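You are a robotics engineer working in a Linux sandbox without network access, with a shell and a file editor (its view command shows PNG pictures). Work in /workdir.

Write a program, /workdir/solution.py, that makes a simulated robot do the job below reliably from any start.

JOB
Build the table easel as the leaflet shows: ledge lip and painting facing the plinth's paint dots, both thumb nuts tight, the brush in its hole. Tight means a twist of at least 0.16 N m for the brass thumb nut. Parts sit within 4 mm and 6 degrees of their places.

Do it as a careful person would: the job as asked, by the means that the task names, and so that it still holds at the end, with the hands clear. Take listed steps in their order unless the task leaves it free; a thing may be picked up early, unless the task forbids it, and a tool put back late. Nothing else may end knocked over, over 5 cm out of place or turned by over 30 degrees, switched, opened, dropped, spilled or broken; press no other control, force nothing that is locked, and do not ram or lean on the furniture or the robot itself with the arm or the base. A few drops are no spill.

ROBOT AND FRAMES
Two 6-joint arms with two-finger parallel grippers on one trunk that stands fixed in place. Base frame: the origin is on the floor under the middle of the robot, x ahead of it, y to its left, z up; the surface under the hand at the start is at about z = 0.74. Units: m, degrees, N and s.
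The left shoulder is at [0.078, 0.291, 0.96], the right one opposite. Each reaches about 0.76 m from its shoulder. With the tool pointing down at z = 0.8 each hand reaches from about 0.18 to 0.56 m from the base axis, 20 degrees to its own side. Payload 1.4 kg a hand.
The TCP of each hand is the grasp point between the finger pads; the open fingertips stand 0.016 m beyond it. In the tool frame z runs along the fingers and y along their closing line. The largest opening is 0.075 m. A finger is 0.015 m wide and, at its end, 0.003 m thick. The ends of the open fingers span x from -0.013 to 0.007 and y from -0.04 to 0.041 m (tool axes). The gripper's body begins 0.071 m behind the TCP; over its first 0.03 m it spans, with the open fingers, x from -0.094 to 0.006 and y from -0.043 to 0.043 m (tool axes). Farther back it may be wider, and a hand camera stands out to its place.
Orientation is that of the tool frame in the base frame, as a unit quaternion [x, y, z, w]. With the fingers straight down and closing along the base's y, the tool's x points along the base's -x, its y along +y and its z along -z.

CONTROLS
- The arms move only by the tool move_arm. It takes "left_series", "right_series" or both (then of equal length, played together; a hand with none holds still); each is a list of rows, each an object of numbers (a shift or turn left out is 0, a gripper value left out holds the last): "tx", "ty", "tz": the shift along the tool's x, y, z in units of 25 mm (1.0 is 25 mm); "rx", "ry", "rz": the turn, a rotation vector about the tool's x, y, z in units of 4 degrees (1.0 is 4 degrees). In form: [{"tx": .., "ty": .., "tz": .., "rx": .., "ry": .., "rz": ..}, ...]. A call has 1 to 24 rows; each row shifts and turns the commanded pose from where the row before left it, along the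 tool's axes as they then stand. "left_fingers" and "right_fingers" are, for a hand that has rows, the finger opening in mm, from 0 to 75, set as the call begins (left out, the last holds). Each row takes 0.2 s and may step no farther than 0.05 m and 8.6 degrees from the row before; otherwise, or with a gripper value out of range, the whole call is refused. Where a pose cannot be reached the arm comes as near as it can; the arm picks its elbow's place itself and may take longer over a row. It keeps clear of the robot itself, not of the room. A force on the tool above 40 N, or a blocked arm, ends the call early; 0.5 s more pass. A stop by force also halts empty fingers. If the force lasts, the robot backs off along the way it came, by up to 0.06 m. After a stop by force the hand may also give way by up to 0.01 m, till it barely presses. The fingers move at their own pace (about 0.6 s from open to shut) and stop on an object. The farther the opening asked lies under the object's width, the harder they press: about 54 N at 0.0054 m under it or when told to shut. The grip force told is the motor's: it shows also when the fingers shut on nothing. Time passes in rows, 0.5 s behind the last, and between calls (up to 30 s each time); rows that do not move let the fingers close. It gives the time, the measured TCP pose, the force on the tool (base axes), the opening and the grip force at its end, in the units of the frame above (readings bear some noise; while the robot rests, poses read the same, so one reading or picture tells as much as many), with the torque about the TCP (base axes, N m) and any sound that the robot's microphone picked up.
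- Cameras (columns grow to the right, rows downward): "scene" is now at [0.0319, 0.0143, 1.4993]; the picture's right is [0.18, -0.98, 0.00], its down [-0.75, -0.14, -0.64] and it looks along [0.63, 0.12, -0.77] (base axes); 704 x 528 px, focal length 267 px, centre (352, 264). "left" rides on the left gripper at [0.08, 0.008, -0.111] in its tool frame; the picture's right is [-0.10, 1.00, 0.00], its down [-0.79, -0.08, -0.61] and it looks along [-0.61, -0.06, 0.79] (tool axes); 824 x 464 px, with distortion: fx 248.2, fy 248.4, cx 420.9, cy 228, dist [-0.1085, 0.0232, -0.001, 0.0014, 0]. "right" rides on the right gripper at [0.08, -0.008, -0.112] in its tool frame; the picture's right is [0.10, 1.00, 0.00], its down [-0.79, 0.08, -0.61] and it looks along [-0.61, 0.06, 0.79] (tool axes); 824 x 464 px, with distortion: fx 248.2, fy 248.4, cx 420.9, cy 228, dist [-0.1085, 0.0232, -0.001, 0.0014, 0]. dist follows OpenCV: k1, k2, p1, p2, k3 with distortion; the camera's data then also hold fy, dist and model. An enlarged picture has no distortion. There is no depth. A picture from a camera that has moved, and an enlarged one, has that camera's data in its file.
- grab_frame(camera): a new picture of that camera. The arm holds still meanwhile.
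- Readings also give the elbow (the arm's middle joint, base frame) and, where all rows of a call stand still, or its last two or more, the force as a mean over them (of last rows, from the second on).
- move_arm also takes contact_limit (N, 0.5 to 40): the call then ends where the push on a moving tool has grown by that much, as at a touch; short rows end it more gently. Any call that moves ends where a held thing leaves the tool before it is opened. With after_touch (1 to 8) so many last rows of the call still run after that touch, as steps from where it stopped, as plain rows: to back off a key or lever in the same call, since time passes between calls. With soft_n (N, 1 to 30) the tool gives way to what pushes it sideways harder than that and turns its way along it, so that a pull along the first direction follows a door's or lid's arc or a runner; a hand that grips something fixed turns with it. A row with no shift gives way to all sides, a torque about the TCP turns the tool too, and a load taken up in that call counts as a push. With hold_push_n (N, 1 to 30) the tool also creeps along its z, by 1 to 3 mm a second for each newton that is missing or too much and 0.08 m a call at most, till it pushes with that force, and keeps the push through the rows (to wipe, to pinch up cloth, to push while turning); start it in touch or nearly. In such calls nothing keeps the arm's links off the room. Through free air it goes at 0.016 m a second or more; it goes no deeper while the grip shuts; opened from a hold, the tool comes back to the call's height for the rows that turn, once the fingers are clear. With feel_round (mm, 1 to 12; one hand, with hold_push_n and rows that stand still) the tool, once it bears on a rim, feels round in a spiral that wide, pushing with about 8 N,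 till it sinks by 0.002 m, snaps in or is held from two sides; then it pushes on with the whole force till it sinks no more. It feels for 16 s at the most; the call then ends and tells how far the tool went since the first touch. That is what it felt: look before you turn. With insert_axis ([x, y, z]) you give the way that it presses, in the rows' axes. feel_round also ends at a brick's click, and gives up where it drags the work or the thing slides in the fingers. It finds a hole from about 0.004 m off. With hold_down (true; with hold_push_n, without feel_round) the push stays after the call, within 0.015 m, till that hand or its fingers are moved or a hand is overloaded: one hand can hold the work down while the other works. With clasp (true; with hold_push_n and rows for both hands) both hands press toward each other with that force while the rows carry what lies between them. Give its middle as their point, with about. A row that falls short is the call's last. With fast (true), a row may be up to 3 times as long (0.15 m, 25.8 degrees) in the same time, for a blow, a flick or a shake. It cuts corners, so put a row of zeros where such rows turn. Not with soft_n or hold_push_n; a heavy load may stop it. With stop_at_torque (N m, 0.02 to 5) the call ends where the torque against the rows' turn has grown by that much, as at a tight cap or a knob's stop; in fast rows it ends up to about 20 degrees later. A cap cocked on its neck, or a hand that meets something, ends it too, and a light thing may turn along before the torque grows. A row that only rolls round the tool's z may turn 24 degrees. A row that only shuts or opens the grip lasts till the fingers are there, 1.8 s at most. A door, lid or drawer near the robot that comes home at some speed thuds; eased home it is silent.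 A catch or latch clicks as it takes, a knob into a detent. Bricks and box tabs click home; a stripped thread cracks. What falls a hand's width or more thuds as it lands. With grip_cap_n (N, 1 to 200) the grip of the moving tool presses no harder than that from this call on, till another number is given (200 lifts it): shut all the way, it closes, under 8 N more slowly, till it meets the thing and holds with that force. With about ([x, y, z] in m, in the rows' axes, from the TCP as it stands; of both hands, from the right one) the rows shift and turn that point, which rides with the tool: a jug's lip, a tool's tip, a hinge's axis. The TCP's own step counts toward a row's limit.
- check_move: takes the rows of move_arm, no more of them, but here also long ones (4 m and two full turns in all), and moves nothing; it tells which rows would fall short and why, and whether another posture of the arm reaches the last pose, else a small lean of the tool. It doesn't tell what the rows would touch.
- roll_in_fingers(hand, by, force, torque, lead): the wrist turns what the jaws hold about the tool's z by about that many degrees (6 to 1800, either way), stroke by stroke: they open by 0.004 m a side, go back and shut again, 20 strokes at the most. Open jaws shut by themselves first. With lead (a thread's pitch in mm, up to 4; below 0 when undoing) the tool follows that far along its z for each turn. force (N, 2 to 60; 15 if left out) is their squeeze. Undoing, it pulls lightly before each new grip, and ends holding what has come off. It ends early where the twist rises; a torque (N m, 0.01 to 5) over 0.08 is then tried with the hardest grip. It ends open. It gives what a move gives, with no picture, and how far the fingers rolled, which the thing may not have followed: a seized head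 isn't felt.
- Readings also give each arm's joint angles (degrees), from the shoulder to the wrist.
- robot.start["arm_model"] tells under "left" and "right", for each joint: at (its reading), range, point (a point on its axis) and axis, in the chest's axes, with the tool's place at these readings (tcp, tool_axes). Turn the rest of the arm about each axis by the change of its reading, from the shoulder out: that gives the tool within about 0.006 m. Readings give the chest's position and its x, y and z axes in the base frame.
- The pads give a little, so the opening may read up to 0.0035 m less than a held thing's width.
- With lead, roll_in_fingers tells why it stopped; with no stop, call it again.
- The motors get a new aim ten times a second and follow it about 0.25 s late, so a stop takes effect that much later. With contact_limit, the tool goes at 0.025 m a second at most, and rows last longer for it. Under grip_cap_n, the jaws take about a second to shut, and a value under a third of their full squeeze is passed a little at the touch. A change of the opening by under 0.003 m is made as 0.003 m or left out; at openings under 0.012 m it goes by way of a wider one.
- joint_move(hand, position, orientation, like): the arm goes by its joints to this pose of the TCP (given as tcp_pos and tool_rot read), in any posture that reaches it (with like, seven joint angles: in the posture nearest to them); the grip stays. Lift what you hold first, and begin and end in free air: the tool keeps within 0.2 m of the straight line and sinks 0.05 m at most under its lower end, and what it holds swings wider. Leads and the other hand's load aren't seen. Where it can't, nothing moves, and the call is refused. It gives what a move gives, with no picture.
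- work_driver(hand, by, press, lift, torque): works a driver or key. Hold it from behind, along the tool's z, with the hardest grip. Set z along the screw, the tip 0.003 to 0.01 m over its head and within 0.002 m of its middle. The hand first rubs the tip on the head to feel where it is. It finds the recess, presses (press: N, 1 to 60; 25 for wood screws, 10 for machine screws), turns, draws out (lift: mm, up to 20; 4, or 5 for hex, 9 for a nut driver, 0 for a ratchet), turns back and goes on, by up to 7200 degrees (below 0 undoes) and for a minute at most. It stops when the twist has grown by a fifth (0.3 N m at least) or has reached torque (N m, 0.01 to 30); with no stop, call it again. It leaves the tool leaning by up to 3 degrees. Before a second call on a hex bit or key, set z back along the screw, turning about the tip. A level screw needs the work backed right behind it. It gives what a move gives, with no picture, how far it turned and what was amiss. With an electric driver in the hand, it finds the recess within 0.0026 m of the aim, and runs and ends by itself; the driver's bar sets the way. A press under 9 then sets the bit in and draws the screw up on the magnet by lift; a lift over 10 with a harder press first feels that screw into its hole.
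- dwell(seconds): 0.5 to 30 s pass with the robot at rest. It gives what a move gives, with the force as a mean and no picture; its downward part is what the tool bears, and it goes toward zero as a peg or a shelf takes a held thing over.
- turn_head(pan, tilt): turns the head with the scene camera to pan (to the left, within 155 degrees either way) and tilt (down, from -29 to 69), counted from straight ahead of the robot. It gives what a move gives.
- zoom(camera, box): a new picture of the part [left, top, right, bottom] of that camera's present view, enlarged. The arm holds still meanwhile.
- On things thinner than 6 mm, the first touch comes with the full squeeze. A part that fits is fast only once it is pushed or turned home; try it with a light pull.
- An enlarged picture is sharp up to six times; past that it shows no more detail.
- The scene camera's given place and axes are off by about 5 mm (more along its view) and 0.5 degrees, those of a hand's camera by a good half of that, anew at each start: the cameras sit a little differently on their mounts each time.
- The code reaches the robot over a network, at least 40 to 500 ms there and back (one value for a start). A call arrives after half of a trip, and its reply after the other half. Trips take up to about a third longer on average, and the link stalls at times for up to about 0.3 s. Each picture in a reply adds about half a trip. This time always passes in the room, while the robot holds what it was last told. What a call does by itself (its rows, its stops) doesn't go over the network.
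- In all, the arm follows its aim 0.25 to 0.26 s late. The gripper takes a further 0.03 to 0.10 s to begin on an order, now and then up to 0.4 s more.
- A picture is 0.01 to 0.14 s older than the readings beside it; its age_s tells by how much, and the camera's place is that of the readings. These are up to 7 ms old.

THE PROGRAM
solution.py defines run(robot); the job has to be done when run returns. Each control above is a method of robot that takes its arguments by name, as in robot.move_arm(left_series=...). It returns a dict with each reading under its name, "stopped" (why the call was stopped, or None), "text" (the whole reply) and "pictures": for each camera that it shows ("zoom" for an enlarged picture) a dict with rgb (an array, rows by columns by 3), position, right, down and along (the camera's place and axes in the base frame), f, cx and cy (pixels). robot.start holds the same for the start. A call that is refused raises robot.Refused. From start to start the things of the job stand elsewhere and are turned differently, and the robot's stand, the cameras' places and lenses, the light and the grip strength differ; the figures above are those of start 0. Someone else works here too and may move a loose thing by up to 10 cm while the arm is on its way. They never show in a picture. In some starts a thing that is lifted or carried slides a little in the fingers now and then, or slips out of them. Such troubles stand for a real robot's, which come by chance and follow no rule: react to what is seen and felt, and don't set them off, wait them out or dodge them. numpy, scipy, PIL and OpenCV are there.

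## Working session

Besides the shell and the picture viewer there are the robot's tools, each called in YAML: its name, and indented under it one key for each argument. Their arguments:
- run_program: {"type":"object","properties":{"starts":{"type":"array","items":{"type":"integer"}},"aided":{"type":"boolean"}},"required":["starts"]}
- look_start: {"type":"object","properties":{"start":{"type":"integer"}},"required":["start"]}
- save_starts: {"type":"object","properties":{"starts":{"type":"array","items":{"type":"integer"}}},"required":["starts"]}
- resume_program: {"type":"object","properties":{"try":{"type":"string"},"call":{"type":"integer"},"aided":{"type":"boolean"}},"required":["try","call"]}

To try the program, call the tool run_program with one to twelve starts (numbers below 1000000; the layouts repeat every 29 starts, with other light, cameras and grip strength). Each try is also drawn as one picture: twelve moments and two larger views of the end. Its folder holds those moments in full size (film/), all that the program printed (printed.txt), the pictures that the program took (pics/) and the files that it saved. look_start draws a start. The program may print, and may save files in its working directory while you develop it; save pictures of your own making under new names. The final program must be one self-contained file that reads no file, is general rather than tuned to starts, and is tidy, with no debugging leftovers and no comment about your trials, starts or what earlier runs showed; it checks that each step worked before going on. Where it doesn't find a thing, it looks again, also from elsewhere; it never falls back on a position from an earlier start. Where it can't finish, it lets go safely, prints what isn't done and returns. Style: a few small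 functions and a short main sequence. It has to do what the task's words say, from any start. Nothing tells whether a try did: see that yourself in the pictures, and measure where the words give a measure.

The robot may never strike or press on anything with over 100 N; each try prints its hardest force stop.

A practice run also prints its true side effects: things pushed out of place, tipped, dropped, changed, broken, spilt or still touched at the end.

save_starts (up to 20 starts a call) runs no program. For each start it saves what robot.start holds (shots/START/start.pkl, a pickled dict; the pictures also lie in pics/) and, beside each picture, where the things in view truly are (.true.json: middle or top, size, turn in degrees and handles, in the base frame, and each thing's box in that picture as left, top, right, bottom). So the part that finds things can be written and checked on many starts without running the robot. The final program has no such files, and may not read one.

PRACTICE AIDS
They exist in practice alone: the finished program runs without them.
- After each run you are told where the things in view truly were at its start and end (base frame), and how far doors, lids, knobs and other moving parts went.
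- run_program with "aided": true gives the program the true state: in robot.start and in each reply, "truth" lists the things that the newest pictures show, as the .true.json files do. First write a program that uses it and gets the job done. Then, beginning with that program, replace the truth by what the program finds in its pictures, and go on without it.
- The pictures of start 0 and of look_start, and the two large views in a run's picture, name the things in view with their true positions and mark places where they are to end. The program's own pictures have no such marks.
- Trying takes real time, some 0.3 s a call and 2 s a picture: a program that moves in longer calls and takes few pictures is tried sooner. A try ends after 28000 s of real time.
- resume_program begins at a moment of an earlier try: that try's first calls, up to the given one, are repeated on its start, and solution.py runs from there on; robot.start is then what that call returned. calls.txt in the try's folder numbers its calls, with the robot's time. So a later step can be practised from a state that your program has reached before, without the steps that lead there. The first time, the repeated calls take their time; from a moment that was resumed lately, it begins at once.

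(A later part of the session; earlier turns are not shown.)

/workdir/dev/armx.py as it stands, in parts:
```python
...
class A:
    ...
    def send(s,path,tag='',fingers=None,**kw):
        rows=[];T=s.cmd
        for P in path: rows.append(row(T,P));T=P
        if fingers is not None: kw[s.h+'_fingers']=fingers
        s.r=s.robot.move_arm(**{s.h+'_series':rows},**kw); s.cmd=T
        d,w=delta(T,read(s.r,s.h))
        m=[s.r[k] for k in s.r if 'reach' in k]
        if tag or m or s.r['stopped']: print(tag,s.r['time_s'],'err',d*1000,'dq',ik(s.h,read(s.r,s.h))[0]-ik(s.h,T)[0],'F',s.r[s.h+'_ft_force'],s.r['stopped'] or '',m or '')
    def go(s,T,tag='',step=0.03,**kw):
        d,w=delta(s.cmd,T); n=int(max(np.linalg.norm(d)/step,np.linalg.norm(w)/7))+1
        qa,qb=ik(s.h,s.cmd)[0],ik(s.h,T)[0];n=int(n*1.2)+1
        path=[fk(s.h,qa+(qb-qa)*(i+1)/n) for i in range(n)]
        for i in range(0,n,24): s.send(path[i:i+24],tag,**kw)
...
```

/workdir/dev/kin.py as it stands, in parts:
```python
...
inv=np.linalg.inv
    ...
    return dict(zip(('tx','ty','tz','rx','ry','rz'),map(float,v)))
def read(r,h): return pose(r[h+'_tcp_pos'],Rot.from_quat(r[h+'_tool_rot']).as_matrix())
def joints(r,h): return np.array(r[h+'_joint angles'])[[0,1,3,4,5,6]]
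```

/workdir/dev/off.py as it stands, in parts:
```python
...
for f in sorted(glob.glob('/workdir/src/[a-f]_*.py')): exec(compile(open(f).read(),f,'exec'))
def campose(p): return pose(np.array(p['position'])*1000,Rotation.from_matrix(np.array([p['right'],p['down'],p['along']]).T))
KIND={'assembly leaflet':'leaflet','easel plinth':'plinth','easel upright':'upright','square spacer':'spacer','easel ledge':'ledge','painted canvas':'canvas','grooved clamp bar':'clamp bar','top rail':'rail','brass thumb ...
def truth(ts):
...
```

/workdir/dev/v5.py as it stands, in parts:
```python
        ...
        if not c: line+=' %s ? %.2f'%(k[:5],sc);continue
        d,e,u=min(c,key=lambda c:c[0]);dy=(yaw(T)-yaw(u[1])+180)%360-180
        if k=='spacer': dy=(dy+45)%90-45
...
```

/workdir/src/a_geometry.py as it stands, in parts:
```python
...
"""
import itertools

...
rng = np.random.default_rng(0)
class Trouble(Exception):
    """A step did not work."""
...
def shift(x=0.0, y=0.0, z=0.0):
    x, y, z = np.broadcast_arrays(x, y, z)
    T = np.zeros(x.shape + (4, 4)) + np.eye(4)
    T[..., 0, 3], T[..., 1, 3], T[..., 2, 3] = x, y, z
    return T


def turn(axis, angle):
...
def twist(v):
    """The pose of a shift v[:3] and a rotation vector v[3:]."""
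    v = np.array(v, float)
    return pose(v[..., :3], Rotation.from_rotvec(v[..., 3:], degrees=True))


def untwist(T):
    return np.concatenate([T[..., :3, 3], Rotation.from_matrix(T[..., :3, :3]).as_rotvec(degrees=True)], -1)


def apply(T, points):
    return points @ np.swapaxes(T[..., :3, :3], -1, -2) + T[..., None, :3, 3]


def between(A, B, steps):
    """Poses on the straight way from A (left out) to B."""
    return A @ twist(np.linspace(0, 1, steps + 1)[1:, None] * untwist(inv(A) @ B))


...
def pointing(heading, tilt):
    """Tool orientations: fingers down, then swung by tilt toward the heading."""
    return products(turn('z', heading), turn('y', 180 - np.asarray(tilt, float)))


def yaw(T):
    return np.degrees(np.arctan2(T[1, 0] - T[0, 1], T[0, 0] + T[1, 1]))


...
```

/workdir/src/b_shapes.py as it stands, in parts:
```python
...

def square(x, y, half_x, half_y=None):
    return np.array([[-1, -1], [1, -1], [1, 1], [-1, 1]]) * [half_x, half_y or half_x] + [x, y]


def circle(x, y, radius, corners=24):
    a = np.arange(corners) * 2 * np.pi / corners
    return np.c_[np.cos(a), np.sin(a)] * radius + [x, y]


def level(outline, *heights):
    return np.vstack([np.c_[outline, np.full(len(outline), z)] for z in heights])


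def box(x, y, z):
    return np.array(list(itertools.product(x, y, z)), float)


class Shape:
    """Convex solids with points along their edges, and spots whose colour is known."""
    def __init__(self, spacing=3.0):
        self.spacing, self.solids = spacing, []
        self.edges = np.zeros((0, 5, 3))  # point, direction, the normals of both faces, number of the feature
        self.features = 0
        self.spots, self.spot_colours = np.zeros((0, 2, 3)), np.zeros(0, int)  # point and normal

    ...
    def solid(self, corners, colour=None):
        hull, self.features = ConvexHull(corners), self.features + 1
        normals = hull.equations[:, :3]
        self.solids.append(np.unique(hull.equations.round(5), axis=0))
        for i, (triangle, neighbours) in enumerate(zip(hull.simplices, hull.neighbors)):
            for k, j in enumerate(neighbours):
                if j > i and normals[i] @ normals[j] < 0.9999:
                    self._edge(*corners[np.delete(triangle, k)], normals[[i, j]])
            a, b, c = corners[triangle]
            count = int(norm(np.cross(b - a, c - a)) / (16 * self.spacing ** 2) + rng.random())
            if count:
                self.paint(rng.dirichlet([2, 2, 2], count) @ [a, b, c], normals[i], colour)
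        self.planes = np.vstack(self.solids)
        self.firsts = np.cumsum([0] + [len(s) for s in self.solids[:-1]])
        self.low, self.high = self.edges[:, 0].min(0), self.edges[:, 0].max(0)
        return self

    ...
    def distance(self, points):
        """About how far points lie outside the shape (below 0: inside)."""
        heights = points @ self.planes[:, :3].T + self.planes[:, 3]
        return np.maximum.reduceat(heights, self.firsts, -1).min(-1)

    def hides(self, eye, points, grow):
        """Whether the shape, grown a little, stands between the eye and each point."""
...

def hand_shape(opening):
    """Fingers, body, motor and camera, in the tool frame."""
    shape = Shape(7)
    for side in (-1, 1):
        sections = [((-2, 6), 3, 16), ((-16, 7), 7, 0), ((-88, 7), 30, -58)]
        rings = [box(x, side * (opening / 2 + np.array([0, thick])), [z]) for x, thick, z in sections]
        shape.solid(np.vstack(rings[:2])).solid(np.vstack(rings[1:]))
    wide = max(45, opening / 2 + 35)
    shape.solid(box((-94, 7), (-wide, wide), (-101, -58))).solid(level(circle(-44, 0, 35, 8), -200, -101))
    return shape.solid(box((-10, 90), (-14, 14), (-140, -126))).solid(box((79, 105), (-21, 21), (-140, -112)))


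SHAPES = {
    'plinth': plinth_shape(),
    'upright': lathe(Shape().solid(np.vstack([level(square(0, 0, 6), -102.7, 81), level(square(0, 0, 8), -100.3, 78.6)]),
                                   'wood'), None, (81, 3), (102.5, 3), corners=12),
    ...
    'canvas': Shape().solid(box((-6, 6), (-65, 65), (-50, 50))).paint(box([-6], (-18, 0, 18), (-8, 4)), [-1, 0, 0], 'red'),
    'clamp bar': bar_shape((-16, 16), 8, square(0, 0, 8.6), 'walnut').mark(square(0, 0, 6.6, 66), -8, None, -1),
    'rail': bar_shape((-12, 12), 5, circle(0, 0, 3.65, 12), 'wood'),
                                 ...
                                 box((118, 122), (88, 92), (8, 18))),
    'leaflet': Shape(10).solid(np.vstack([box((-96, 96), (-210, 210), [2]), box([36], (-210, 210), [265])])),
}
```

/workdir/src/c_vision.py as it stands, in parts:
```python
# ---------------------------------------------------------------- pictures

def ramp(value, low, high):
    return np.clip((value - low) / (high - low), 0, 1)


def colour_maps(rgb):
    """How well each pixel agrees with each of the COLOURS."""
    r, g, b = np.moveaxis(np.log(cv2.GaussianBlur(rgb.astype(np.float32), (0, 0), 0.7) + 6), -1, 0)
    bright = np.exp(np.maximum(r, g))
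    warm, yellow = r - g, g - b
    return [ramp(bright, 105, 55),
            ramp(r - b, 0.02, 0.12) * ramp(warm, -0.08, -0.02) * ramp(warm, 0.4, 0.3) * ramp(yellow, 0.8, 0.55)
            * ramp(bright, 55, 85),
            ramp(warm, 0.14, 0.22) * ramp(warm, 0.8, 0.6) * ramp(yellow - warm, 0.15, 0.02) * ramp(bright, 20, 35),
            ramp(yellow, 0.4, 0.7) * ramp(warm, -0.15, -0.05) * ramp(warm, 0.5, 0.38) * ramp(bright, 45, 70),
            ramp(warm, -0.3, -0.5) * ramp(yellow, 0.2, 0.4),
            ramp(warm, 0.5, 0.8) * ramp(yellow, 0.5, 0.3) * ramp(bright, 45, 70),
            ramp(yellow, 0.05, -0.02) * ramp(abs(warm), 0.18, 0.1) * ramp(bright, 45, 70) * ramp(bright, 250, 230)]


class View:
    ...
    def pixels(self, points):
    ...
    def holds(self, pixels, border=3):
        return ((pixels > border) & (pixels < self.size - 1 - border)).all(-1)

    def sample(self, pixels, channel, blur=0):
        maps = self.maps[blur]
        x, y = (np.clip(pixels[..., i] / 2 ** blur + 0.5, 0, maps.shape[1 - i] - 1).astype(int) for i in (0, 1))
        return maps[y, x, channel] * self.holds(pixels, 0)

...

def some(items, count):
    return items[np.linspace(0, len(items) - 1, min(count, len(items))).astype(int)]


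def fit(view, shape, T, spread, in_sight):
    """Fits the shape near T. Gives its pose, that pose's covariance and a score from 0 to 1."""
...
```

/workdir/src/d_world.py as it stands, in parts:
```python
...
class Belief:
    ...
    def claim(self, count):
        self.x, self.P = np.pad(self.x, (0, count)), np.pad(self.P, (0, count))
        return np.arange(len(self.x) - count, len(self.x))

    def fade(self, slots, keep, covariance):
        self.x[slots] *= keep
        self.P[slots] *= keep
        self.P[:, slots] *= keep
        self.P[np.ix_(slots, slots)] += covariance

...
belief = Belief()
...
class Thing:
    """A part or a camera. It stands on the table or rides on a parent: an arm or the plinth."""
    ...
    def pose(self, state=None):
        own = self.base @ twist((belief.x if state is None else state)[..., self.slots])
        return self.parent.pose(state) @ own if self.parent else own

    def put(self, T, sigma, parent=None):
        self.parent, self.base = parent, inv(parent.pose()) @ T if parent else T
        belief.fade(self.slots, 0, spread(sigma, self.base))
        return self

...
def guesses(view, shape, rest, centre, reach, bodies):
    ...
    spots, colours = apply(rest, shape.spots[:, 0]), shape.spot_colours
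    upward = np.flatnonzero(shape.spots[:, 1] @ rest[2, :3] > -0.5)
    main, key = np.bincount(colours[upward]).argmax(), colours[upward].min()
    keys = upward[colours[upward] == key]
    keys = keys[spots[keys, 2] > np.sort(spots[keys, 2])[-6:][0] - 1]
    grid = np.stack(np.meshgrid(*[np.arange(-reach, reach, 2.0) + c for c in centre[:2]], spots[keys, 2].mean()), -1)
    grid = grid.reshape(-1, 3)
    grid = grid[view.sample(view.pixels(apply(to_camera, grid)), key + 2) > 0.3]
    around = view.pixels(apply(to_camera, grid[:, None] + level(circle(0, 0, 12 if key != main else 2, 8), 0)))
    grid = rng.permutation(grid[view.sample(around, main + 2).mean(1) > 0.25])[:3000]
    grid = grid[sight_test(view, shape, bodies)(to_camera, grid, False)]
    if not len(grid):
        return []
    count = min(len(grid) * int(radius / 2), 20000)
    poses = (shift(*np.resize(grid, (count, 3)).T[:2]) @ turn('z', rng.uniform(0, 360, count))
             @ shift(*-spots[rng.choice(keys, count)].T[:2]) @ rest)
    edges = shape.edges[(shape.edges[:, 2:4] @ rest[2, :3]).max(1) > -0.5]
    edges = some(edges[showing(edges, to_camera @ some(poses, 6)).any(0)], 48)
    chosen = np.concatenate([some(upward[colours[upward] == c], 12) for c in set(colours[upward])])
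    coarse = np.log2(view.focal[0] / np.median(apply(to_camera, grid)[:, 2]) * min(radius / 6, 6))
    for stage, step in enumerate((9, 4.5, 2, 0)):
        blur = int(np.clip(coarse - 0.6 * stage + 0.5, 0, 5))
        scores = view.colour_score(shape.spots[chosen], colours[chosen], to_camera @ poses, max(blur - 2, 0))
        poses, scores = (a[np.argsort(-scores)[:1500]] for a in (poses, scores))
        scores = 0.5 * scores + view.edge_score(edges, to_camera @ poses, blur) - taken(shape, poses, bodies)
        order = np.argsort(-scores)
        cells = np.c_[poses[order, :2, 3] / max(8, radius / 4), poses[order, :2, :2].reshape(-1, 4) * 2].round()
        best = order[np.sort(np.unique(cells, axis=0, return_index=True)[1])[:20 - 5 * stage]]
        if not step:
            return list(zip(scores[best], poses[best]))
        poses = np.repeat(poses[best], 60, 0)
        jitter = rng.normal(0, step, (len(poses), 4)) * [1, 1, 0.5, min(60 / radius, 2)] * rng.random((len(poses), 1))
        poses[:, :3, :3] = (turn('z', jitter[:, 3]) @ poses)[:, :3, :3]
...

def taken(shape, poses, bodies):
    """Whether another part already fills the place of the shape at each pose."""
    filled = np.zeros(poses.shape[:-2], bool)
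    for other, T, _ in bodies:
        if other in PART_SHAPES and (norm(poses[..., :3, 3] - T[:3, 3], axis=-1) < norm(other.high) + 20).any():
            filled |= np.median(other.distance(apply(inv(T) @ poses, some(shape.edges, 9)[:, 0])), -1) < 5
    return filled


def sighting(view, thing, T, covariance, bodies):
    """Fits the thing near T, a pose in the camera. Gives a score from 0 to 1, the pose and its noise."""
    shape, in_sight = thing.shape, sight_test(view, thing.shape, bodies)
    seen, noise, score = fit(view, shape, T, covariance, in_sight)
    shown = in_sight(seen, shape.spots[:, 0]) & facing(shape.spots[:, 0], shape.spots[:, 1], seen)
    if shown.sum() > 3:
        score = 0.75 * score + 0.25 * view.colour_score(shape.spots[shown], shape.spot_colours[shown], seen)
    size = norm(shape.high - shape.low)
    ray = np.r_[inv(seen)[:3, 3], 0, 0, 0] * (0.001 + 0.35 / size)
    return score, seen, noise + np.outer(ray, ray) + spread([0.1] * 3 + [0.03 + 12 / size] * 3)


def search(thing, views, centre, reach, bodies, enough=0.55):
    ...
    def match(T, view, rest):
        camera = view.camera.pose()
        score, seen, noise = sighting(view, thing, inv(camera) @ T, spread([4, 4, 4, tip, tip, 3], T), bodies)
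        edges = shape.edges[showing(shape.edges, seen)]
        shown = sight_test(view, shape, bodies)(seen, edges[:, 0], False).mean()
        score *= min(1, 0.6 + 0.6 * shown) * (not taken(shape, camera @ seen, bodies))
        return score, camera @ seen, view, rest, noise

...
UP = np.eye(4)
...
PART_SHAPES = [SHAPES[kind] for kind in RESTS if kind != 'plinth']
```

View /tmp/m.png

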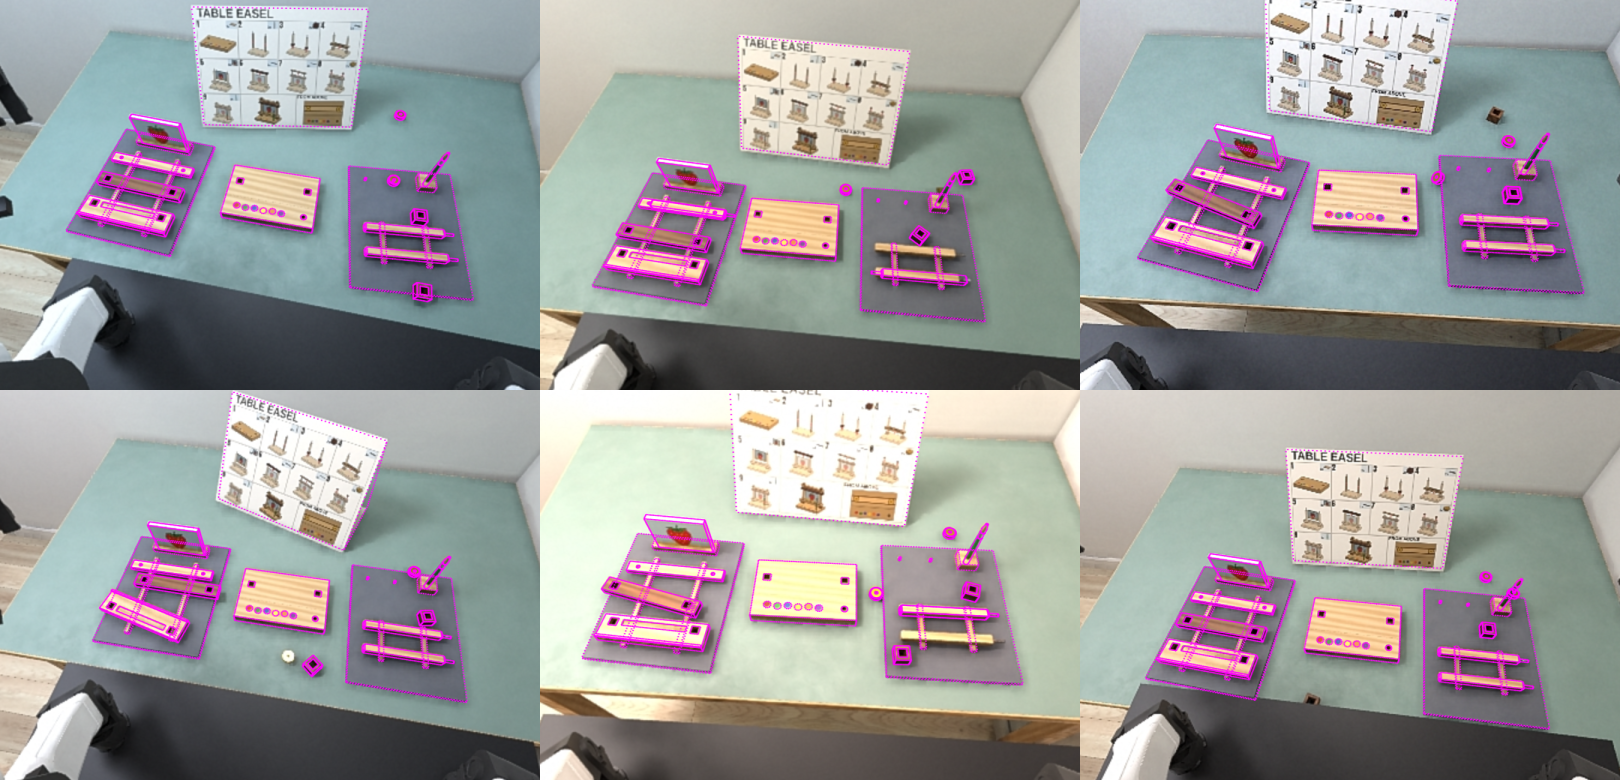

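```bash
cd /workdir/src; python3 - <<'E'
s=open('d_world.py').read()
i=s.index("def taken(");j=s.index("def sighting(")
s=s[:i]+'''def taken(view, shape, poses, bodies):
    """Whether what the picture shows at each pose belongs to a part that is known already."""
    eye, filled = view.camera.pose()[:3, 3], np.zeros(len(poses), bool)
    for other, T, _ in bodies:
        near = norm(poses[:, :3, 3] - T[:3, 3], axis=1) < norm(other.high) + 40
        if other in PART_SHAPES and near.any():
            points = apply(poses[near], 0.7 * some(shape.edges, 9)[:, 0]).reshape(-1, 3)
            points += 30 * (points - eye) / norm(points - eye, axis=1, keepdims=True)
            covered = other.hides(apply(inv(T), eye[None])[0], apply(inv(T), points), 1)
            filled[near] |= covered.reshape(-1, 9).mean(1) > 0.7
    return filled


'''+s[j:]
s=s.replace("taken(shape, poses, bodies)","taken(view, shape, poses, bodies)")
s=s.replace("""        score *= min(1, 0.6 + 0.6 * shown) * (not taken(shape, camera @ seen, bodies))
""","""        whole = view.holds(view.pixels(apply(seen, edges[:, 0]))).all()
        score *= min(1, 0.6 + 0.6 * shown) * (0.8 + 0.2 * whole) * ~taken(view, shape, camera @ seen[None], bodies)[0]
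""")
open('d_world.py','w').write(s)
s=open('../dev/v5.py').read()
s=s.replace("d,e,u=min(c,key=lambda c:c[0]);","d,e,u=min(c,key=lambda c:c[0]);tr=[t for t in tr if t is not u or d>30];")
open('../dev/v5.py','w').write(s)
E
cd ../dev; export OMP_NUM_THREADS=1 OPENBLAS_NUM_THREADS=1; python3 v5.py 2 3 5 6 7 8 & python3 v5.py 11 13 14 15 18 19; wait
```

```text
2 10.0s  plint ? 0.91 caas 0.87/1 brsh 0.69/3 clar 0.94/2 lege 0.73/1 rail 0.97/1 upht 0.86/1 upht 0.82/1 bard 0.79/1 uprd 0.80/1 leafl ? 0.87 sper 0.99/5 sper 0.89/4 nuut 0.77/3 nuut 0.75/7
3 10.2s  plth 0.90/0 caas 0.67/2 brsh 0.72/3 clar 0.80/2 lege 0.74/2 rail NONE 0.46 upht 0.82/2 upht 0.67/2 bard 0.80/2 uprd 0.88/1 leafl ? 0.76 sper 0.96/5 sper 0.94/4 nuut 0.81/4 nuut 0.82/4
5 10.3s  plth 0.92/0 caas 0.81/1 brsh 0.70/3 clar 0.80/3 lege 0.60/2 rail 0.79/2 upht 0.84/2 upht 0.84/1 bard 0.80/1 uprd 0.88/1 leafl ? 0.86 sper 1.00/5 sper 0.95/4 nuut 0.78/4 nuut 0.78/3
6 9.8s  plth 0.93/0 caas 0.80/2 brsh 0.65/3 clar 0.91/1 lege 0.79/2 rail 0.96/1 upht 0.66/4 !!upht 0.66/26 bard 0.82/1 uprd 0.86/2 leafl ? 0.80 sper 0.94/4 sper 0.88/5 nuut 0.77/4 nut NONE 0.38
7 9.9s  plth 0.91/0 caas 0.80/5 brsh 0.64/4 clar 0.98/1 lege 0.70/4 rail 0.96/1 !!upht 0.68/25 !!upht 0.69/25 bard 0.73/3 uprd 0.85/3 leafl ? 0.83 sper 1.00/6 sper 0.89/3 nuut 0.78/2 nut NONE 0.00
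8 9.6s  plth 0.96/0 caas 0.71/2 brsh 0.71/4 clar 0.80/1 lege 0.61/3 rail 0.79/1 upht 0.90/2 upht 0.87/2 bard 0.90/2 uprd 0.87/3 leafl ? 0.86 sper 1.00/5 sper 0.90/5 nuut 0.85/4 nuut 0.87/2
11 10.5s  plth 0.92/0 caas 0.82/2 brsh 0.70/2 clar 0.95/1 lege 0.77/3 rail 0.98/1 upht 0.84/3 upht 0.77/6 bard 0.90/1 uprd 0.84/2 leafl ? 0.83 sper 0.98/4 sper 0.90/4 nuut 0.81/4 nuut 0.81/3
13 11.0s  plth 0.94/0 caas 0.83/1 brsh 0.75/3 clar 0.99/2 lege 0.74/2 rail 0.96/2 upht 0.84/1 upht 0.89/1 bard 0.89/2 uprd 0.89/2 leafl ? 0.89 sper 1.00/4 sper 0.97/2 nuut 0.78/6 nuut 0.78/7
14 10.3s  plth 0.92/0 caas 0.81/1 brsh 0.72/2 clar 0.79/2 lege 0.73/5 rail 0.77/1 upht 0.86/1 upht 0.84/1 bard 0.82/0 uprd 0.86/1 leafl ? 0.72 sper 0.99/4 sper 0.91/4 nuut 0.76/6 nut NONE 0.00
15 9.4s  plth 0.75/0 caas 0.69/1 brsh 0.64/3 clar 0.93/2 lege 0.59/2 rail 0.83/1 upht 0.74/2 upright NONE 0.08 bard 0.77/1 uprd 0.80/3 leafl ? 0.67 sper 0.98/5 sper 0.98/4 nuut 0.70/3 nuut 0.82/4
18 9.8s  plth 0.93/0 caas 0.85/4 brsh 0.68/6 clar 0.98/3 lege 0.85/4 rail 0.98/3 upht 0.82/5 upht 0.74/5 bard 0.88/4 uprd 0.85/5 leafl ? 0.81 sper 1.00/7 sper 0.93/1 nuut 0.80/4 nut NONE 0.00
19 9.6s  plth 0.94/0 caas 0.86/1 brsh 0.61/2 clar 0.95/4 lege 0.78/1 rail 0.95/3 upht 0.87/2 upht 0.82/2 bard 0.79/2 uprd 0.89/1 leafl ? 0.89 sper 0.99/4 spacer NONE 0.53 nuut 0.79/5 nuut 0.56/2
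```

```bash
cd /workdir/src; python3 - <<'E'
s=open('c_vision.py').read()
s=s.replace("""    warm, yellow = r - g, g - b
""","""    warm, yellow = r - g, g - b
    glare = 0.6 * ramp(np.exp(r), 245, 255)
""")
s=s.replace("""            ramp(r - b, 0.02, 0.12) * ramp(warm, -0.08, -0.02) * ramp(warm, 0.4, 0.3) * ramp(yellow, 0.8, 0.55)
            * ramp(bright, 55, 85),""","""            np.maximum(glare, ramp(r - b, 0.02, 0.12) * ramp(warm, -0.08, -0.02) * ramp(warm, 0.4, 0.3)
                       * ramp(yellow, 0.8, 0.55) * ramp(bright, 55, 85)),""")
s=s.replace("""            ramp(yellow, 0.4, 0.7) * ramp(warm, -0.15, -0.05) * ramp(warm, 0.5, 0.38) * ramp(bright, 45, 70),""","""            np.maximum(glare, ramp(yellow, 0.4, 0.7) * ramp(warm, -0.15, -0.05) * ramp(warm, 0.5, 0.38)
                       * ramp(bright, 45, 70)),""")
open('c_vision.py','w').write(s)
s=open('d_world.py').read()
s=s.replace("""    around = view.pixels(apply(to_camera, grid[:, None] + level(circle(0, 0, 12 if key != main else 2, 8), 0)))
    grid = rng.permutation(grid[view.sample(around, main + 2).mean(1) > 0.25])[:3000]
""","""    around = view.pixels(apply(to_camera, grid[:, None] + level(circle(0, 0, 12 if key != main else 7, 8), 0)))
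    edgy = np.hypot(view.sample(around, 0, 1), view.sample(around, 1, 1)).max(1) > 0.4
    grid = rng.permutation(grid[edgy & (view.sample(around, main + 2).mean(1) > 0.25)])[:3000]
""")
open('d_world.py','w').write(s)
s=open('b_shapes.py').read()
s=s.replace("""        self.low, self.high = self.edges[:, 0].min(0), self.edges[:, 0].max(0)
""","""        thinned = np.unique((self.edges[:, 0] / max(5, self.spacing)).round(), axis=0, return_index=True)[1]
        self.corners = np.vstack([self.corners, corners])
        self.points = np.vstack([some(self.corners, 80), self.edges[thinned, 0]])
        self.low, self.high = self.corners.min(0), self.corners.max(0)
""")
s=s.replace("self.spacing, self.solids = spacing, []","self.spacing, self.solids, self.corners = spacing, [], np.zeros((0, 3))")
s=s.replace("def hand_shape(","@functools.cache\ndef hand_shape(")
s=s.replace("""def square(""","""def some(items, count):
    return items[np.linspace(0, len(items) - 1, min(count, len(items))).astype(int)]


def square(""")
s=s.replace("""    'leaflet':""","""    'room': Shape(500).solid(box((-400, 1200), (-1500, 1500), (-200, 0)))
    .solid(box((-900, 1200), (-900, -680), (0, 1000))),
    'deck': Shape(20).solid(box((-100, 157), (-460, 460), (800, 895))),
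    'leaflet':""")
s=s.replace("""

SHAPES = {""","""

LINKS = [Shape(20).solid(box((-42, 42), (-48, 48), (-30, 300))),
         Shape(14).solid(np.vstack([box((-95, 40), (-42, 42), [-30]), box((-95, -25), (-38, 38), [275])])),
         Shape(14).solid(box((-36, 36), (-42, 42), (0, 105)))]
SHAPES = {""")
open('b_shapes.py','w').write(s)
s=open('c_vision.py').read()
s=s.replace("""def some(items, count):
    return items[np.linspace(0, len(items) - 1, min(count, len(items))).astype(int)]


""","")
open('c_vision.py','w').write(s)
s=open('a_geometry.py').read()
s=s.replace("import itertools","import functools\nimport itertools")
open('a_geometry.py','w').write(s)
E
cat > e_arm.py <<'E'
# ---------------------------------------------------------------- arms

LIMITS = np.array([[-148, -88, 2, -88, 2, -118], [173, 118, 175, 88, 178, 118]], float)
UPPER_ARM, FOREARM, WRIST, HAND = 264.0, np.array([-60.0, 0, 245]), 74.0, np.array([44, 0, 166.4])
FRICTION = np.array([0.6, 1.3, -1.3, 1.3, 0.6, 0.8])  # how far a joint may stick, with the sign to shake it by


def frames(side, q):
    """Upper arm, forearm, wrist and tool at joint angles q, seen from the shoulder."""
    upper = turn('z', side * q[..., 0]) @ shift(20) @ turn('y', q[..., 1])
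    fore = upper @ shift(z=UPPER_ARM) @ turn('y', q[..., 2])
    wrist = fore @ shift(*FOREARM) @ turn('y', q[..., 3])
    hand = wrist @ shift(z=WRIST) @ turn('x', side * (q[..., 4] - 90)) @ turn('z', side * q[..., 5])
    return [upper, fore, wrist, hand @ shift(*HAND)]


def joint_angles(side, T):
    """The joint angles for tool poses T, seen from the shoulder. Out of reach, the elbow's angle is too small."""
    x, y, z = np.moveaxis(T[..., :3, 3] - T[..., :3, :3] @ HAND, -1, 0)
    azimuth, fore, bend = np.arctan2(y, x), norm(FOREARM), np.arctan2(-FOREARM[0], FOREARM[2])
    M = turn('z', -np.degrees(azimuth)) @ T
    pitch = np.arctan2(M[..., 0, 2], M[..., 2, 2]) % (2 * np.pi)
    r, z = np.hypot(x, y) - 20 - WRIST * np.sin(pitch), z - WRIST * np.cos(pitch)
    stretch = (r * r + z * z - UPPER_ARM ** 2 - fore ** 2) / (2 * UPPER_ARM * fore)
    elbow = np.arccos(np.clip(stretch, -1, 1))
    shoulder = np.arctan2(r, z) - np.arctan2(fore * np.sin(elbow), UPPER_ARM + fore * np.cos(elbow))
    swing, roll = -np.arcsin(np.clip(M[..., 1, 2], -1, 1)), np.arctan2(M[..., 1, 0], M[..., 1, 1])
    return np.degrees(np.stack([side * azimuth, shoulder, elbow + bend, pitch - shoulder - elbow - bend,
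                                side * swing + np.pi / 2, side * roll], -1))


def margin(q):
    """How many degrees the joints keep from their ends, and the elbow from being stretched out."""
    return np.minimum(np.minimum(q - LIMITS[0], LIMITS[1] - q).min(-1), q[..., 2] - 28)


def weight_on_joints(q):
    upper, fore, hand = np.moveaxis(np.sin(np.radians(np.cumsum(q[..., 1:4], -1) - [0, 14, 0])), -1, 0)
    wrist = hand * (0.08 + 0.065 * np.sin(np.radians(q[..., 4])))
    return np.stack([0 * wrist, wrist + 0.45 * fore + 0.87 * upper, wrist + 0.45 * fore, wrist, 0 * wrist, 0 * wrist], -1)


def camera_pose(picture):
    axes = np.transpose([picture['right'], picture['down'], picture['along']])
    return pose(np.multiply(picture['position'], 1000), Rotation.from_matrix(axes))


class Arm:
    """An arm whose true pose differs from its readings by errors that the belief learns."""

    def __init__(self, robot, name):
        self.robot, self.name, self.side = robot, name, 1 if name == 'right' else -1
        self.shoulder, self.slots = shift(60, -300 * self.side, 960), belief.claim(21)
        sigma = np.r_[[4] * 3, [0.6] * 3, [3] * 6, [2] * 3, [0.12] * 6]  # shoulder, joints, sag, passing errors
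        belief.fade(self.slots, 0, np.diag(sigma ** 2))
        self.reply, self.held, self.opening, self.droop = robot.start, None, 75, np.zeros(6)
        self.aim = self.reading()
        self.q = joint_angles(self.side, self.aim)
        mount = inv(self.shoulder @ self.aim) @ camera_pose(robot.start['pictures'][name])
        self.camera = Thing('camera').put(self.pose() @ mount, [3, 3, 3, 0.4, 0.4, 0.4], self)

    def reading(self):
        place, quaternion = self.reply[self.name + '_tcp_pos'], self.reply[self.name + '_tool_rot']
        return inv(self.shoulder) @ pose(np.multiply(place, 1000), Rotation.from_quat(quaternion))

    def width(self):
        return self.reply[self.name + '_width'] * 1000

    def _errors(self, q, state):
        e = (belief.x if state is None else state)[..., self.slots]
        sag = weight_on_joints(q) * e[..., [12, 12, 13, 14, 14, 14]]
        return self.shoulder @ twist(e[..., :6]), e[..., 6:12] + e[..., 15:] + sag

    def links(self, q, state=None):
        shoulder, offsets = self._errors(q, state)
        return [shoulder @ T for T in frames(self.side, q + offsets)]

    def pose(self, state=None):
        return self.links(self.q, state)[-1]

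    def solve(self, T):
        """The joint readings at which the tool truly stands at T, and their margin."""
        q = true = joint_angles(self.side, inv(self._errors(self.q, None)[0]) @ T)
        for _ in range(3):
            q = true - self._errors(q, None)[1]
        return q, np.minimum(margin(q), true[..., 2] - 28)

    def bodies(self, q, opening=None):
        """The arm's shapes with their poses at joint readings q, without what it holds."""
        opening = self.opening if opening is None else opening
        return list(zip(LINKS + [hand_shape(round(opening))], self.links(q)))

    def note(self, q):
        keep = np.exp(-norm(q - self.q) / 40)
        belief.fade(self.slots[15:], keep, np.eye(6) * 0.12 ** 2 * (1 - keep ** 2))
        self.q = q

    def send(self, path, **options):
        """Aims the joints at each entry of path in turn, one row each."""
        aims = frames(self.side, np.array(path) + self.droop)[-1]
        for part in np.array_split(aims, (len(aims) + 23) // 24):
            steps = untwist(inv(np.concatenate([self.aim[None], part[:-1]])) @ part) / ([25] * 3 + [4] * 3)
            rows = [dict(zip(('tx', 'ty', 'tz', 'rx', 'ry', 'rz'), step)) for step in steps.tolist()]
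            self.reply = self.robot.move_arm(**{self.name + '_series': rows}, **options)
            self.aim = part[-1]
            self.note(joint_angles(self.side, self.reading()))
            short = [key for key in self.reply if 'out of reach' in key]
            if self.reply['stopped'] or short:
                self.aim = self.reading()
                raise Trouble(f'the {self.name} arm stopped: {self.reply["stopped"] or short[0]}')

    def aimed(self):
        return joint_angles(self.side, self.aim) - self.droop

    def follow(self, corners, step=36, **options):
        """Goes by straight lines in the joints, at most step mm a row, easing in and out."""
        corners = np.vstack([self.aimed(), corners])
        fine = np.vstack([np.linspace(a, b, 200 // len(corners) + 2) for a, b in zip(corners, corners[1:])])
        tools = frames(self.side, fine)[-1]
        moves = untwist(inv(tools[:-1]) @ tools[1:])
        way = np.r_[0, np.cumsum(np.maximum(norm(moves[:, :3], axis=1) / step, norm(moves[:, 3:], axis=1) / 7))]
        pace = np.r_[0.5, np.ones(int(way[-1])), 0.5]
        marks = np.cumsum(pace) / pace.sum() * way[-1]
        self.send(np.transpose([np.interp(marks, way, joint) for joint in fine.T]), **options)

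    def line(self, T, step=15, **options):
        """Goes straight to T."""
        q, room = self.solve(between(self.pose(), T, 8))
        if room.min() < -2:
            raise Trouble(f'out of reach of the {self.name} arm')
        self.follow(q, step, **options)

    def settle(self, T, within=0.8):
        """Shakes the joints loose of their friction so that the tool comes to rest at T."""
        for _ in range(3):
            q = self.solve(T)[0]
            self.send(q + np.outer(np.r_[np.linspace(1.4, 0.4, 10) * np.resize([1, -1], 10), 0], FRICTION))
            self.droop = np.clip(self.droop + 0.8 * (q - self.q), -1.5, 1.5)
            if norm((self.pose() - T)[:3, 3]) < within:
                break

    def fingers(self, opening, **options):
        self.send([self.aimed()], **{self.name + '_fingers': float(opening)}, **options)
        self.opening = max(opening, self.width())


E
cat > f_plan.py <<'E'
# ---------------------------------------------------------------- planning

def clearance(moving, fixed, enough=20.0):
    """For each of a row of placings, how far the moving bodies keep from the fixed ones."""
    def inside(shape, poses, other):
        middle, radius = (shape.low + shape.high) / 2, norm(shape.high - shape.low) / 2
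        near = np.flatnonzero((gaps > -3) & (other.distance(apply(poses, middle[None])[:, 0]) < radius + enough))
        for rows in np.array_split(near, len(near) // 200 + 1):
            points = apply(poses[rows], shape.points)
            close = ((points > other.low - enough) & (points < other.high + enough)).all(-1)
            np.minimum.at(gaps, rows[np.nonzero(close)[0]], other.distance(points[close]))

    gaps = np.full(len(moving[0][1]), enough)
    for other, T in fixed:
        for shape, poses in moving[::-1]:
            if shape is not LINKS[0] or other is SHAPES['room']:
                inside(shape, inv(T) @ poses, other)
                if other.spacing < 20:
                    inside(other, inv(poses) @ T, shape)
    return gaps


def route(arm, goal, fixed):
    """Corners, in joint angles, of a way to goal on which the arm and what it holds keep clear."""
    def gaps(q):
        bodies = arm.bodies(q)
        if arm.held:
            bodies.append((arm.held.shape, bodies[-1][1] @ inv(arm.pose()) @ arm.held.pose()))
        return clearance(bodies, fixed, 30.0)

    def lack(corners):
        q = np.vstack([np.linspace(a, b, int(abs(b - a).max() / 2.5) + 2) for a, b in zip(corners, corners[1:])])
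        from_ends = [np.abs(q - end).max(1) for end in (arm.q, goal)]
        wanted = np.minimum(25, np.minimum(*[gap - 1 + 0.6 * far for gap, far in zip(at_ends, from_ends)]))
        return np.maximum(wanted - gaps(q), 0).max()

    at_ends, ways = gaps(np.array([arm.q, goal])), [np.array([arm.q, goal])]
    for size in np.linspace(5, 60, 90):
        lifts = size * (rng.normal([0, -0.5, -0.2, 0.3, 0, 0], [0.3, 0.4, 0.5, 0.5, 0.3, 0.3], (2, 6)))
        drawn = rng.uniform(0, 0.4, (2, 1)) * (goal - arm.q) * [[1], [-1]]
        vias = np.clip([arm.q, goal] + lifts + drawn, LIMITS[0] + [8, 45, 35, 5, 12, 5], LIMITS[1] - 10)
        ways.append(np.vstack([arm.q, vias, goal]))
    ways.sort(key=lambda way: np.abs(np.diff(way, axis=0)).max(1).sum())
    lacks = []
    for way in ways:
        lacks.append(lack(way))
        if lacks[-1] == 0:
            break
    if min(lacks) > 14:
        raise Trouble(f'no free way for the {arm.name} arm')
    return ways[np.argmin(lacks)][1:]


class Grasps:
    """The ways to hold a part: tool poses in its frame, with a cost each."""

    def __init__(self, kind, width, points, headings, tilts, skews=(0,), bite=8):
        self.width, self.opening = width, min(75, width + 24)
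        rows = list(itertools.product(enumerate(points), headings, tilts))
        held = np.array([shift(*p) @ pointing(heading, tilt)[0] @ shift(z=-bite) for (_, p), heading, tilt in rows])
        cost = np.array([0.3 * rank + abs(tilt) / 90 for (rank, _), _, tilt in rows])
        fits = clearance([(hand_shape(self.opening), held)], [(SHAPES[kind], UP)]) > 4
        self.held, self.cost = np.tile(held[fits], (len(skews), 1, 1)), np.tile(cost[fits], len(skews))
        self.taken, self.cost = self.held.copy(), self.cost + np.repeat(np.abs(skews), fits.sum()) / 6
        self.taken[:, :3, :3] = (turn('z', np.repeat(skews, fits.sum())) @ self.held)[:, :3, :3]


ALL_ROUND, SQUARE, ALONG = range(0, 360, 15), range(0, 360, 90), (-90, 90)
OFFSETS = (0, 15, -15, 30, -30)
GRASPS = {
    'upright': Grasps('upright', 16, [(0, 0, z) for z in (20, 35, 0, -20)], SQUARE, range(40, 101, 5), bite=4),
    'spacer': Grasps('spacer', 30, [(0, 0, 1), (0, 0, 5)], SQUARE, range(-40, 61, 5), (0, 15, -15, 30, -30)),
    'ledge': Grasps('ledge', 54, [(-10.6, y, 2) for y in OFFSETS], ALONG, range(-40, 51, 5)),
    'clamp bar': Grasps('clamp bar', 32, [(0, y, 1) for y in OFFSETS], ALONG, range(-40, 51, 5)),
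    'rail': Grasps('rail', 24, [(0, y, 1) for y in OFFSETS], ALONG, range(-40, 51, 5)),
    'canvas': Grasps('canvas', 12, [(0, y, 30) for y in (0, 20, -20, 40, -40)], ALONG, range(-40, 91, 10),
                     (0, 8, -8, 16, -16, 24, -24)),
    'nut': Grasps('nut', 28, [(0, 0, 2.5)], ALL_ROUND, range(-30, 61, 5), bite=10),
    'brush': Grasps('brush', 12, [(0, 0, 10), (0, 0, -10)], ALL_ROUND, range(20, 91, 10), bite=4),
}


def backed_off(T, distance=45.0):
    """Tool poses drawn back and up."""
    way = [0, 0, 1] - T[..., :3, 2]
    return shift(*np.moveaxis(distance * way / norm(way, axis=-1, keepdims=True), -1, 0)) @ T


def strain(arm, stages, opening, fixed, wanted=None):
    """The cost of standing at a series of stages, each a row of tool poses: infinite where the arm cannot."""
    solved = [arm.solve(T) for T in stages]
    room = np.min([room for _, room in solved], 0)
    cost = np.where((room > 2) & (True if wanted is None else wanted), np.maximum(0, 12 - room) ** 2 / 60, np.inf)
    for q, _ in solved:
        left = np.isfinite(cost)
        if left.any():
            gaps = clearance(arm.bodies(q[left], opening), fixed, 8.0)
            cost[left] += np.where(gaps > 0.5, np.maximum(0, 5 - gaps) ** 2 / 15, np.inf)
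    return cost


def pick_costs(arm, kind, T, fixed, wanted=None):
    """For each grasp, the cost of taking up or setting down a part that lies at T."""
    grasps = GRASPS[kind]
    tools = T @ grasps.taken
    stages = [tools, backed_off(tools), backed_off(tools, 20), shift(z=35) @ tools]
    return grasps.cost + strain(arm, stages, grasps.opening, fixed, wanted)


def place_costs(arm, kind, T, above, fixed, wanted=None):
    """For each grasp, the cost of lowering a part to T from above, and how high it has to be let go."""
    grasps = GRASPS[kind]
    heights = np.linspace(above, 0, int(above / 12) + 2)
    cost, lowest = np.zeros(len(grasps.held)), np.full(len(grasps.held), np.inf)
    going = np.ones(len(cost), bool) if wanted is None else wanted.copy()
    for height in heights:
        here = strain(arm, [shift(z=height) @ T @ grasps.held], grasps.width + 10, fixed, going)
        going &= np.isfinite(here)
        cost[going], lowest[going] = np.maximum(cost, here)[going], height
    slides = above - 65 if kind in ('spacer', 'ledge', 'clamp bar') else 0
    return np.where(lowest <= max(slides, 0), cost + lowest / 25, np.inf), lowest


E
cd ../dev; cat > p1.py <<'E'
from off import *
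class R: pass
def layout(s):
    S=pickle.load(open(f'../shots/{s}/start.pkl','rb'));ts=[]
    for f in glob.glob(f'../shots/{s}/pics/*.true.json'):
        d=json.load(open(f));ts+=d if isinstance(d,list) else d['things']
    tr=[]
    for t in truth(ts):
        if not any(t[0]==u[0] and norm(t[1][:3,3]-u[1][:3,3])<3 for u in tr): tr.append(t)
    W=[[k,T] for k,T,t in tr]
    g=lambda k:[T for a,T in W if a==k]
    if not g('plinth'): W.append(['plinth',shift(425,95,766)])
    for w in W:
        if w[0]=='upright': w[1]=shift(*w[1][:3,3])@turn('z',yaw(g('upright board')[0]) if g('upright board') else 0)@turn('x',90)
    P=g('plinth')[0]
    W+=[['room',shift(P[0,3],P[1,3],740)],['deck',np.eye(4)]]
    if not g('leaflet'): W.append(['leaflet',shift(P[0,3]+310,P[1,3],740)])
    return S,W
STEPS=[('upright',shift(25,85,80),40),('upright',shift(25,-85,80),40),('spacer',shift(25,85,12),190),('spacer',shift(25,-85,12),190),('ledge',shift(25,0,32),166),('canvas',shift(25,0,84),20),('clamp bar',shift(25,0,136),62),('rail',shift(25,0,166),30),('nut',shift(25,85,178.5),20),('nut',shift(25,-85,178.5),20),('brush',shift(-45,-85,44.5),35)]
SYM={'upright':range(0,360,90),'spacer':range(0,360,90),'clamp bar':(0,180),'rail':(0,180),'nut':range(0,360,30),'brush':range(0,360,30)}
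if __name__=='__main__':
  X=float(sys.argv[1])
  for s in map(int,sys.argv[2:]):
    S,W=layout(s);belief.__init__();r=R();r.start=S;arms=[Arm(r,h) for h in('left','right')]
    pl=[w for w in W if w[0]=='plinth'][0];line='%d (%d %d)'%(s,*pl[1][:2,3]);pl[1]=shift(min(X,pl[1][0,3]),pl[1][1,3],766);t0=time.time()
    loose=[w for w in W if w[0] in GRASPS]
    for k,G,above in STEPS:
        c=[w for w in loose if w[0]==k]
        if not c: line+=' | %s -'%k[:3];W.append([k,pl[1]@G]);continue
        w=max(c,key=lambda w:w[1][1,3]-w[1][0,3]*.3);loose=[v for v in loose if v is not w]
        fixed=[(SHAPES[a],T) for a,T in W if T is not w[1]];best=(np.inf,);pk=pc=''
        for a in arms:
            c1=pick_costs(a,k,w[1],fixed)
            if np.isfinite(c1).any(): pk+=a.name[0]
            for y in SYM.get(k,[0]):
                c2,low=place_costs(a,k,pl[1]@G@turn('z',y),above,fixed,np.isfinite(c1))
                i=np.argmin(c1+c2)
                if (c1+c2)[i]<best[0]: best=((c1+c2)[i],a.name[0],low[i],GRASPS[k].taken[i])
        if np.isfinite(best[0]): line+=' | %s %s%.1f'%(k[:3],best[1],best[0])+(' h%.0f'%best[2] if best[2] else '')
        else:
            for a in arms:
                if any(np.isfinite(place_costs(a,k,pl[1]@G@turn('z',y),above,fixed)[0]).any() for y in list(SYM.get(k,[0]))[:1]): pc+=a.name[0]
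            line+=' | %s X(%s>%s)'%(k[:3],pk,pc)
        w[1]=pl[1]@G
    print(line,'%.0fs'%(time.time()-t0),flush=True)
E
export OMP_NUM_THREADS=1 OPENBLAS_NUM_THREADS=1; python3 p1.py 365 0 1 2 3 4 5 6 7 8 9 > /tmp/a & python3 p1.py 365 10 11 12 13 14 15 16 17 18 19 >/tmp/b; wait; cat /tmp/a /tmp/b
```

```text
0 (475 145) | upr r0.8 | upr r0.8 | spa X(>l) | spa r3.9 h71 | led l2.3 h24 | can X(l>lr) | cla l0.1 | rai l0.1 | nut X(>lr) | nut r0.6 | bru r0.2 5s
1 (475 -5) | upr r0.8 | upr r0.8 | spa X(>lr) | spa r1.4 h24 | led l1.9 h36 | can l3.2 | cla l0.2 | rai l0.2 | nut r0.6 | nut r1.2 | bru r0.2 4s
2 (425 95) | upr r0.8 | upr X(r>lr) | spa l3.6 h71 | spa r3.9 h71 | led l3.4 h12 | can l0.3 | cla l0.1 | rai l0.1 | nut r1.5 | nut X(>lr) | bru r0.2 4s
3 (475 -5) | upr r0.8 | upr r0.8 | spa X(>lr) | spa r2.5 h36 | led l1.9 h36 | can l3.1 | cla l0.2 | rai l0.2 | nut r0.8 | nut r1.4 | bru r0.2 4s
4 (425 145) | upr r0.8 | upr r0.8 | spa l2.3 h36 | spa l3.9 h71 | led l2.7 h12 | can l0.4 | cla l0.1 | rai l0.1 | nut l0.2 | nut r1.1 | bru r0.2 5s
5 (475 -5) | upr r0.8 | upr r0.8 | spa r3.6 h71 | spa r3.9 h71 | led l1.9 h36 | can l3.6 | cla l0.2 | rai l0.2 | nut l1.2 | nut r1.4 | bru r0.2 3s
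6 (425 95) | upr r0.8 | upr r0.8 | spa l3.9 h71 | spa r3.9 h71 | led l1.8 h24 | can l0.1 | cla l0.1 | rai l0.1 | nut l1.2 | nut X(>lr) | bru r0.2 4s
7 (525 95) | upr r0.8 | upr r0.8 | spa X(>lr) | spa r3.9 h71 | led l5.0 h95 | can X(l>lr) | cla l0.1 | rai l0.1 | nut l1.5 | nut X(>lr) | bru r0.3 4s
8 (475 -5) | upr r0.8 | upr r0.8 | spa r3.9 h71 | spa r8.0 h71 | led l2.1 h36 | can l4.4 | cla l0.2 | rai l0.2 | nut r1.1 | nut r1.4 | bru r0.2 3s
9 (375 145) | upr r0.8 | upr r1.5 | spa l4.7 h36 | spa r3.9 h71 | led l2.7 h12 | can l0.1 | cla l0.1 | rai l0.1 | nut r2.4 | nut r0.6 | bru r0.2 4s
10 (425 95) | upr r0.8 | upr r0.8 | spa l1.6 h36 | spa l3.6 h71 | led l1.5 h24 | can l0.1 | cla l0.1 | rai l0.1 | nut l1.4 | nut r0.5 | bru r0.2 5s
11 (375 195) | upr r0.8 | upr r0.8 | spa l1.6 h24 | spa l3.6 h71 | led l1.8 h24 | can l0.1 | cla l0.0 | rai l0.0 | nut X(r>lr) | nut r1.2 | bru r0.2 4s
12 (425 95) | upr r0.8 | upr r2.0 | spa l4.6 h71 | spa r4.2 h83 | led l1.5 h24 | can l0.1 | cla l0.1 | rai l0.1 | nut l0.2 | nut r0.5 | bru r0.2 4s
13 (525 45) | upr r0.8 | upr r0.8 | spa r4.1 h83 | spa r3.2 h24 | led l1.8 h24 | can X(l>lr) | cla l0.2 | rai l0.2 | nut r0.5 | nut r1.2 | bru r0.3 3s
14 (425 45) | upr r0.8 | upr r1.8 | spa l7.4 h107 | spa r3.1 h24 | led l1.8 h24 | can l0.1 | cla l1.6 | rai l0.2 | nut X(>lr) | nut r0.6 | bru r0.2 4s
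15 (475 45) | upr r0.8 | upr r0.9 | spa l1.7 h24 | spa r2.5 h24 | led l1.8 h24 | can l3.6 | cla l0.2 | rai l0.2 | nut r1.4 | nut r1.2 | bru r0.2 4s
16 (475 45) | upr r0.8 | upr r0.8 | spa l3.6 h59 | spa r2.8 h24 | led l3.0 h24 | can l1.4 | cla l0.2 | rai l0.2 | nut l0.2 | nut r1.2 | bru r0.2 5s
17 (375 -5) | upr r0.8 | upr r0.8 | spa r4.5 h95 | spa r1.7 h24 | led l2.8 h36 | can l0.1 | cla l0.2 | rai l0.2 | nut r0.6 | nut r0.3 | bru r0.2 5s
18 (375 95) | upr r0.8 | upr r0.8 | spa l4.5 h36 | spa l3.6 h71 | led l1.5 h24 | can l0.1 | cla l0.1 | rai l0.1 | nut l0.3 | nut r0.6 | bru r0.2 5s
19 (375 45) | upr r0.8 | upr r0.8 | spa l1.6 h24 | spa r2.8 h24 | led l2.1 h24 | can l0.1 | cla l0.2 | rai l0.2 | nut r1.4 | nut r0.8 | bru r0.2 4s
```

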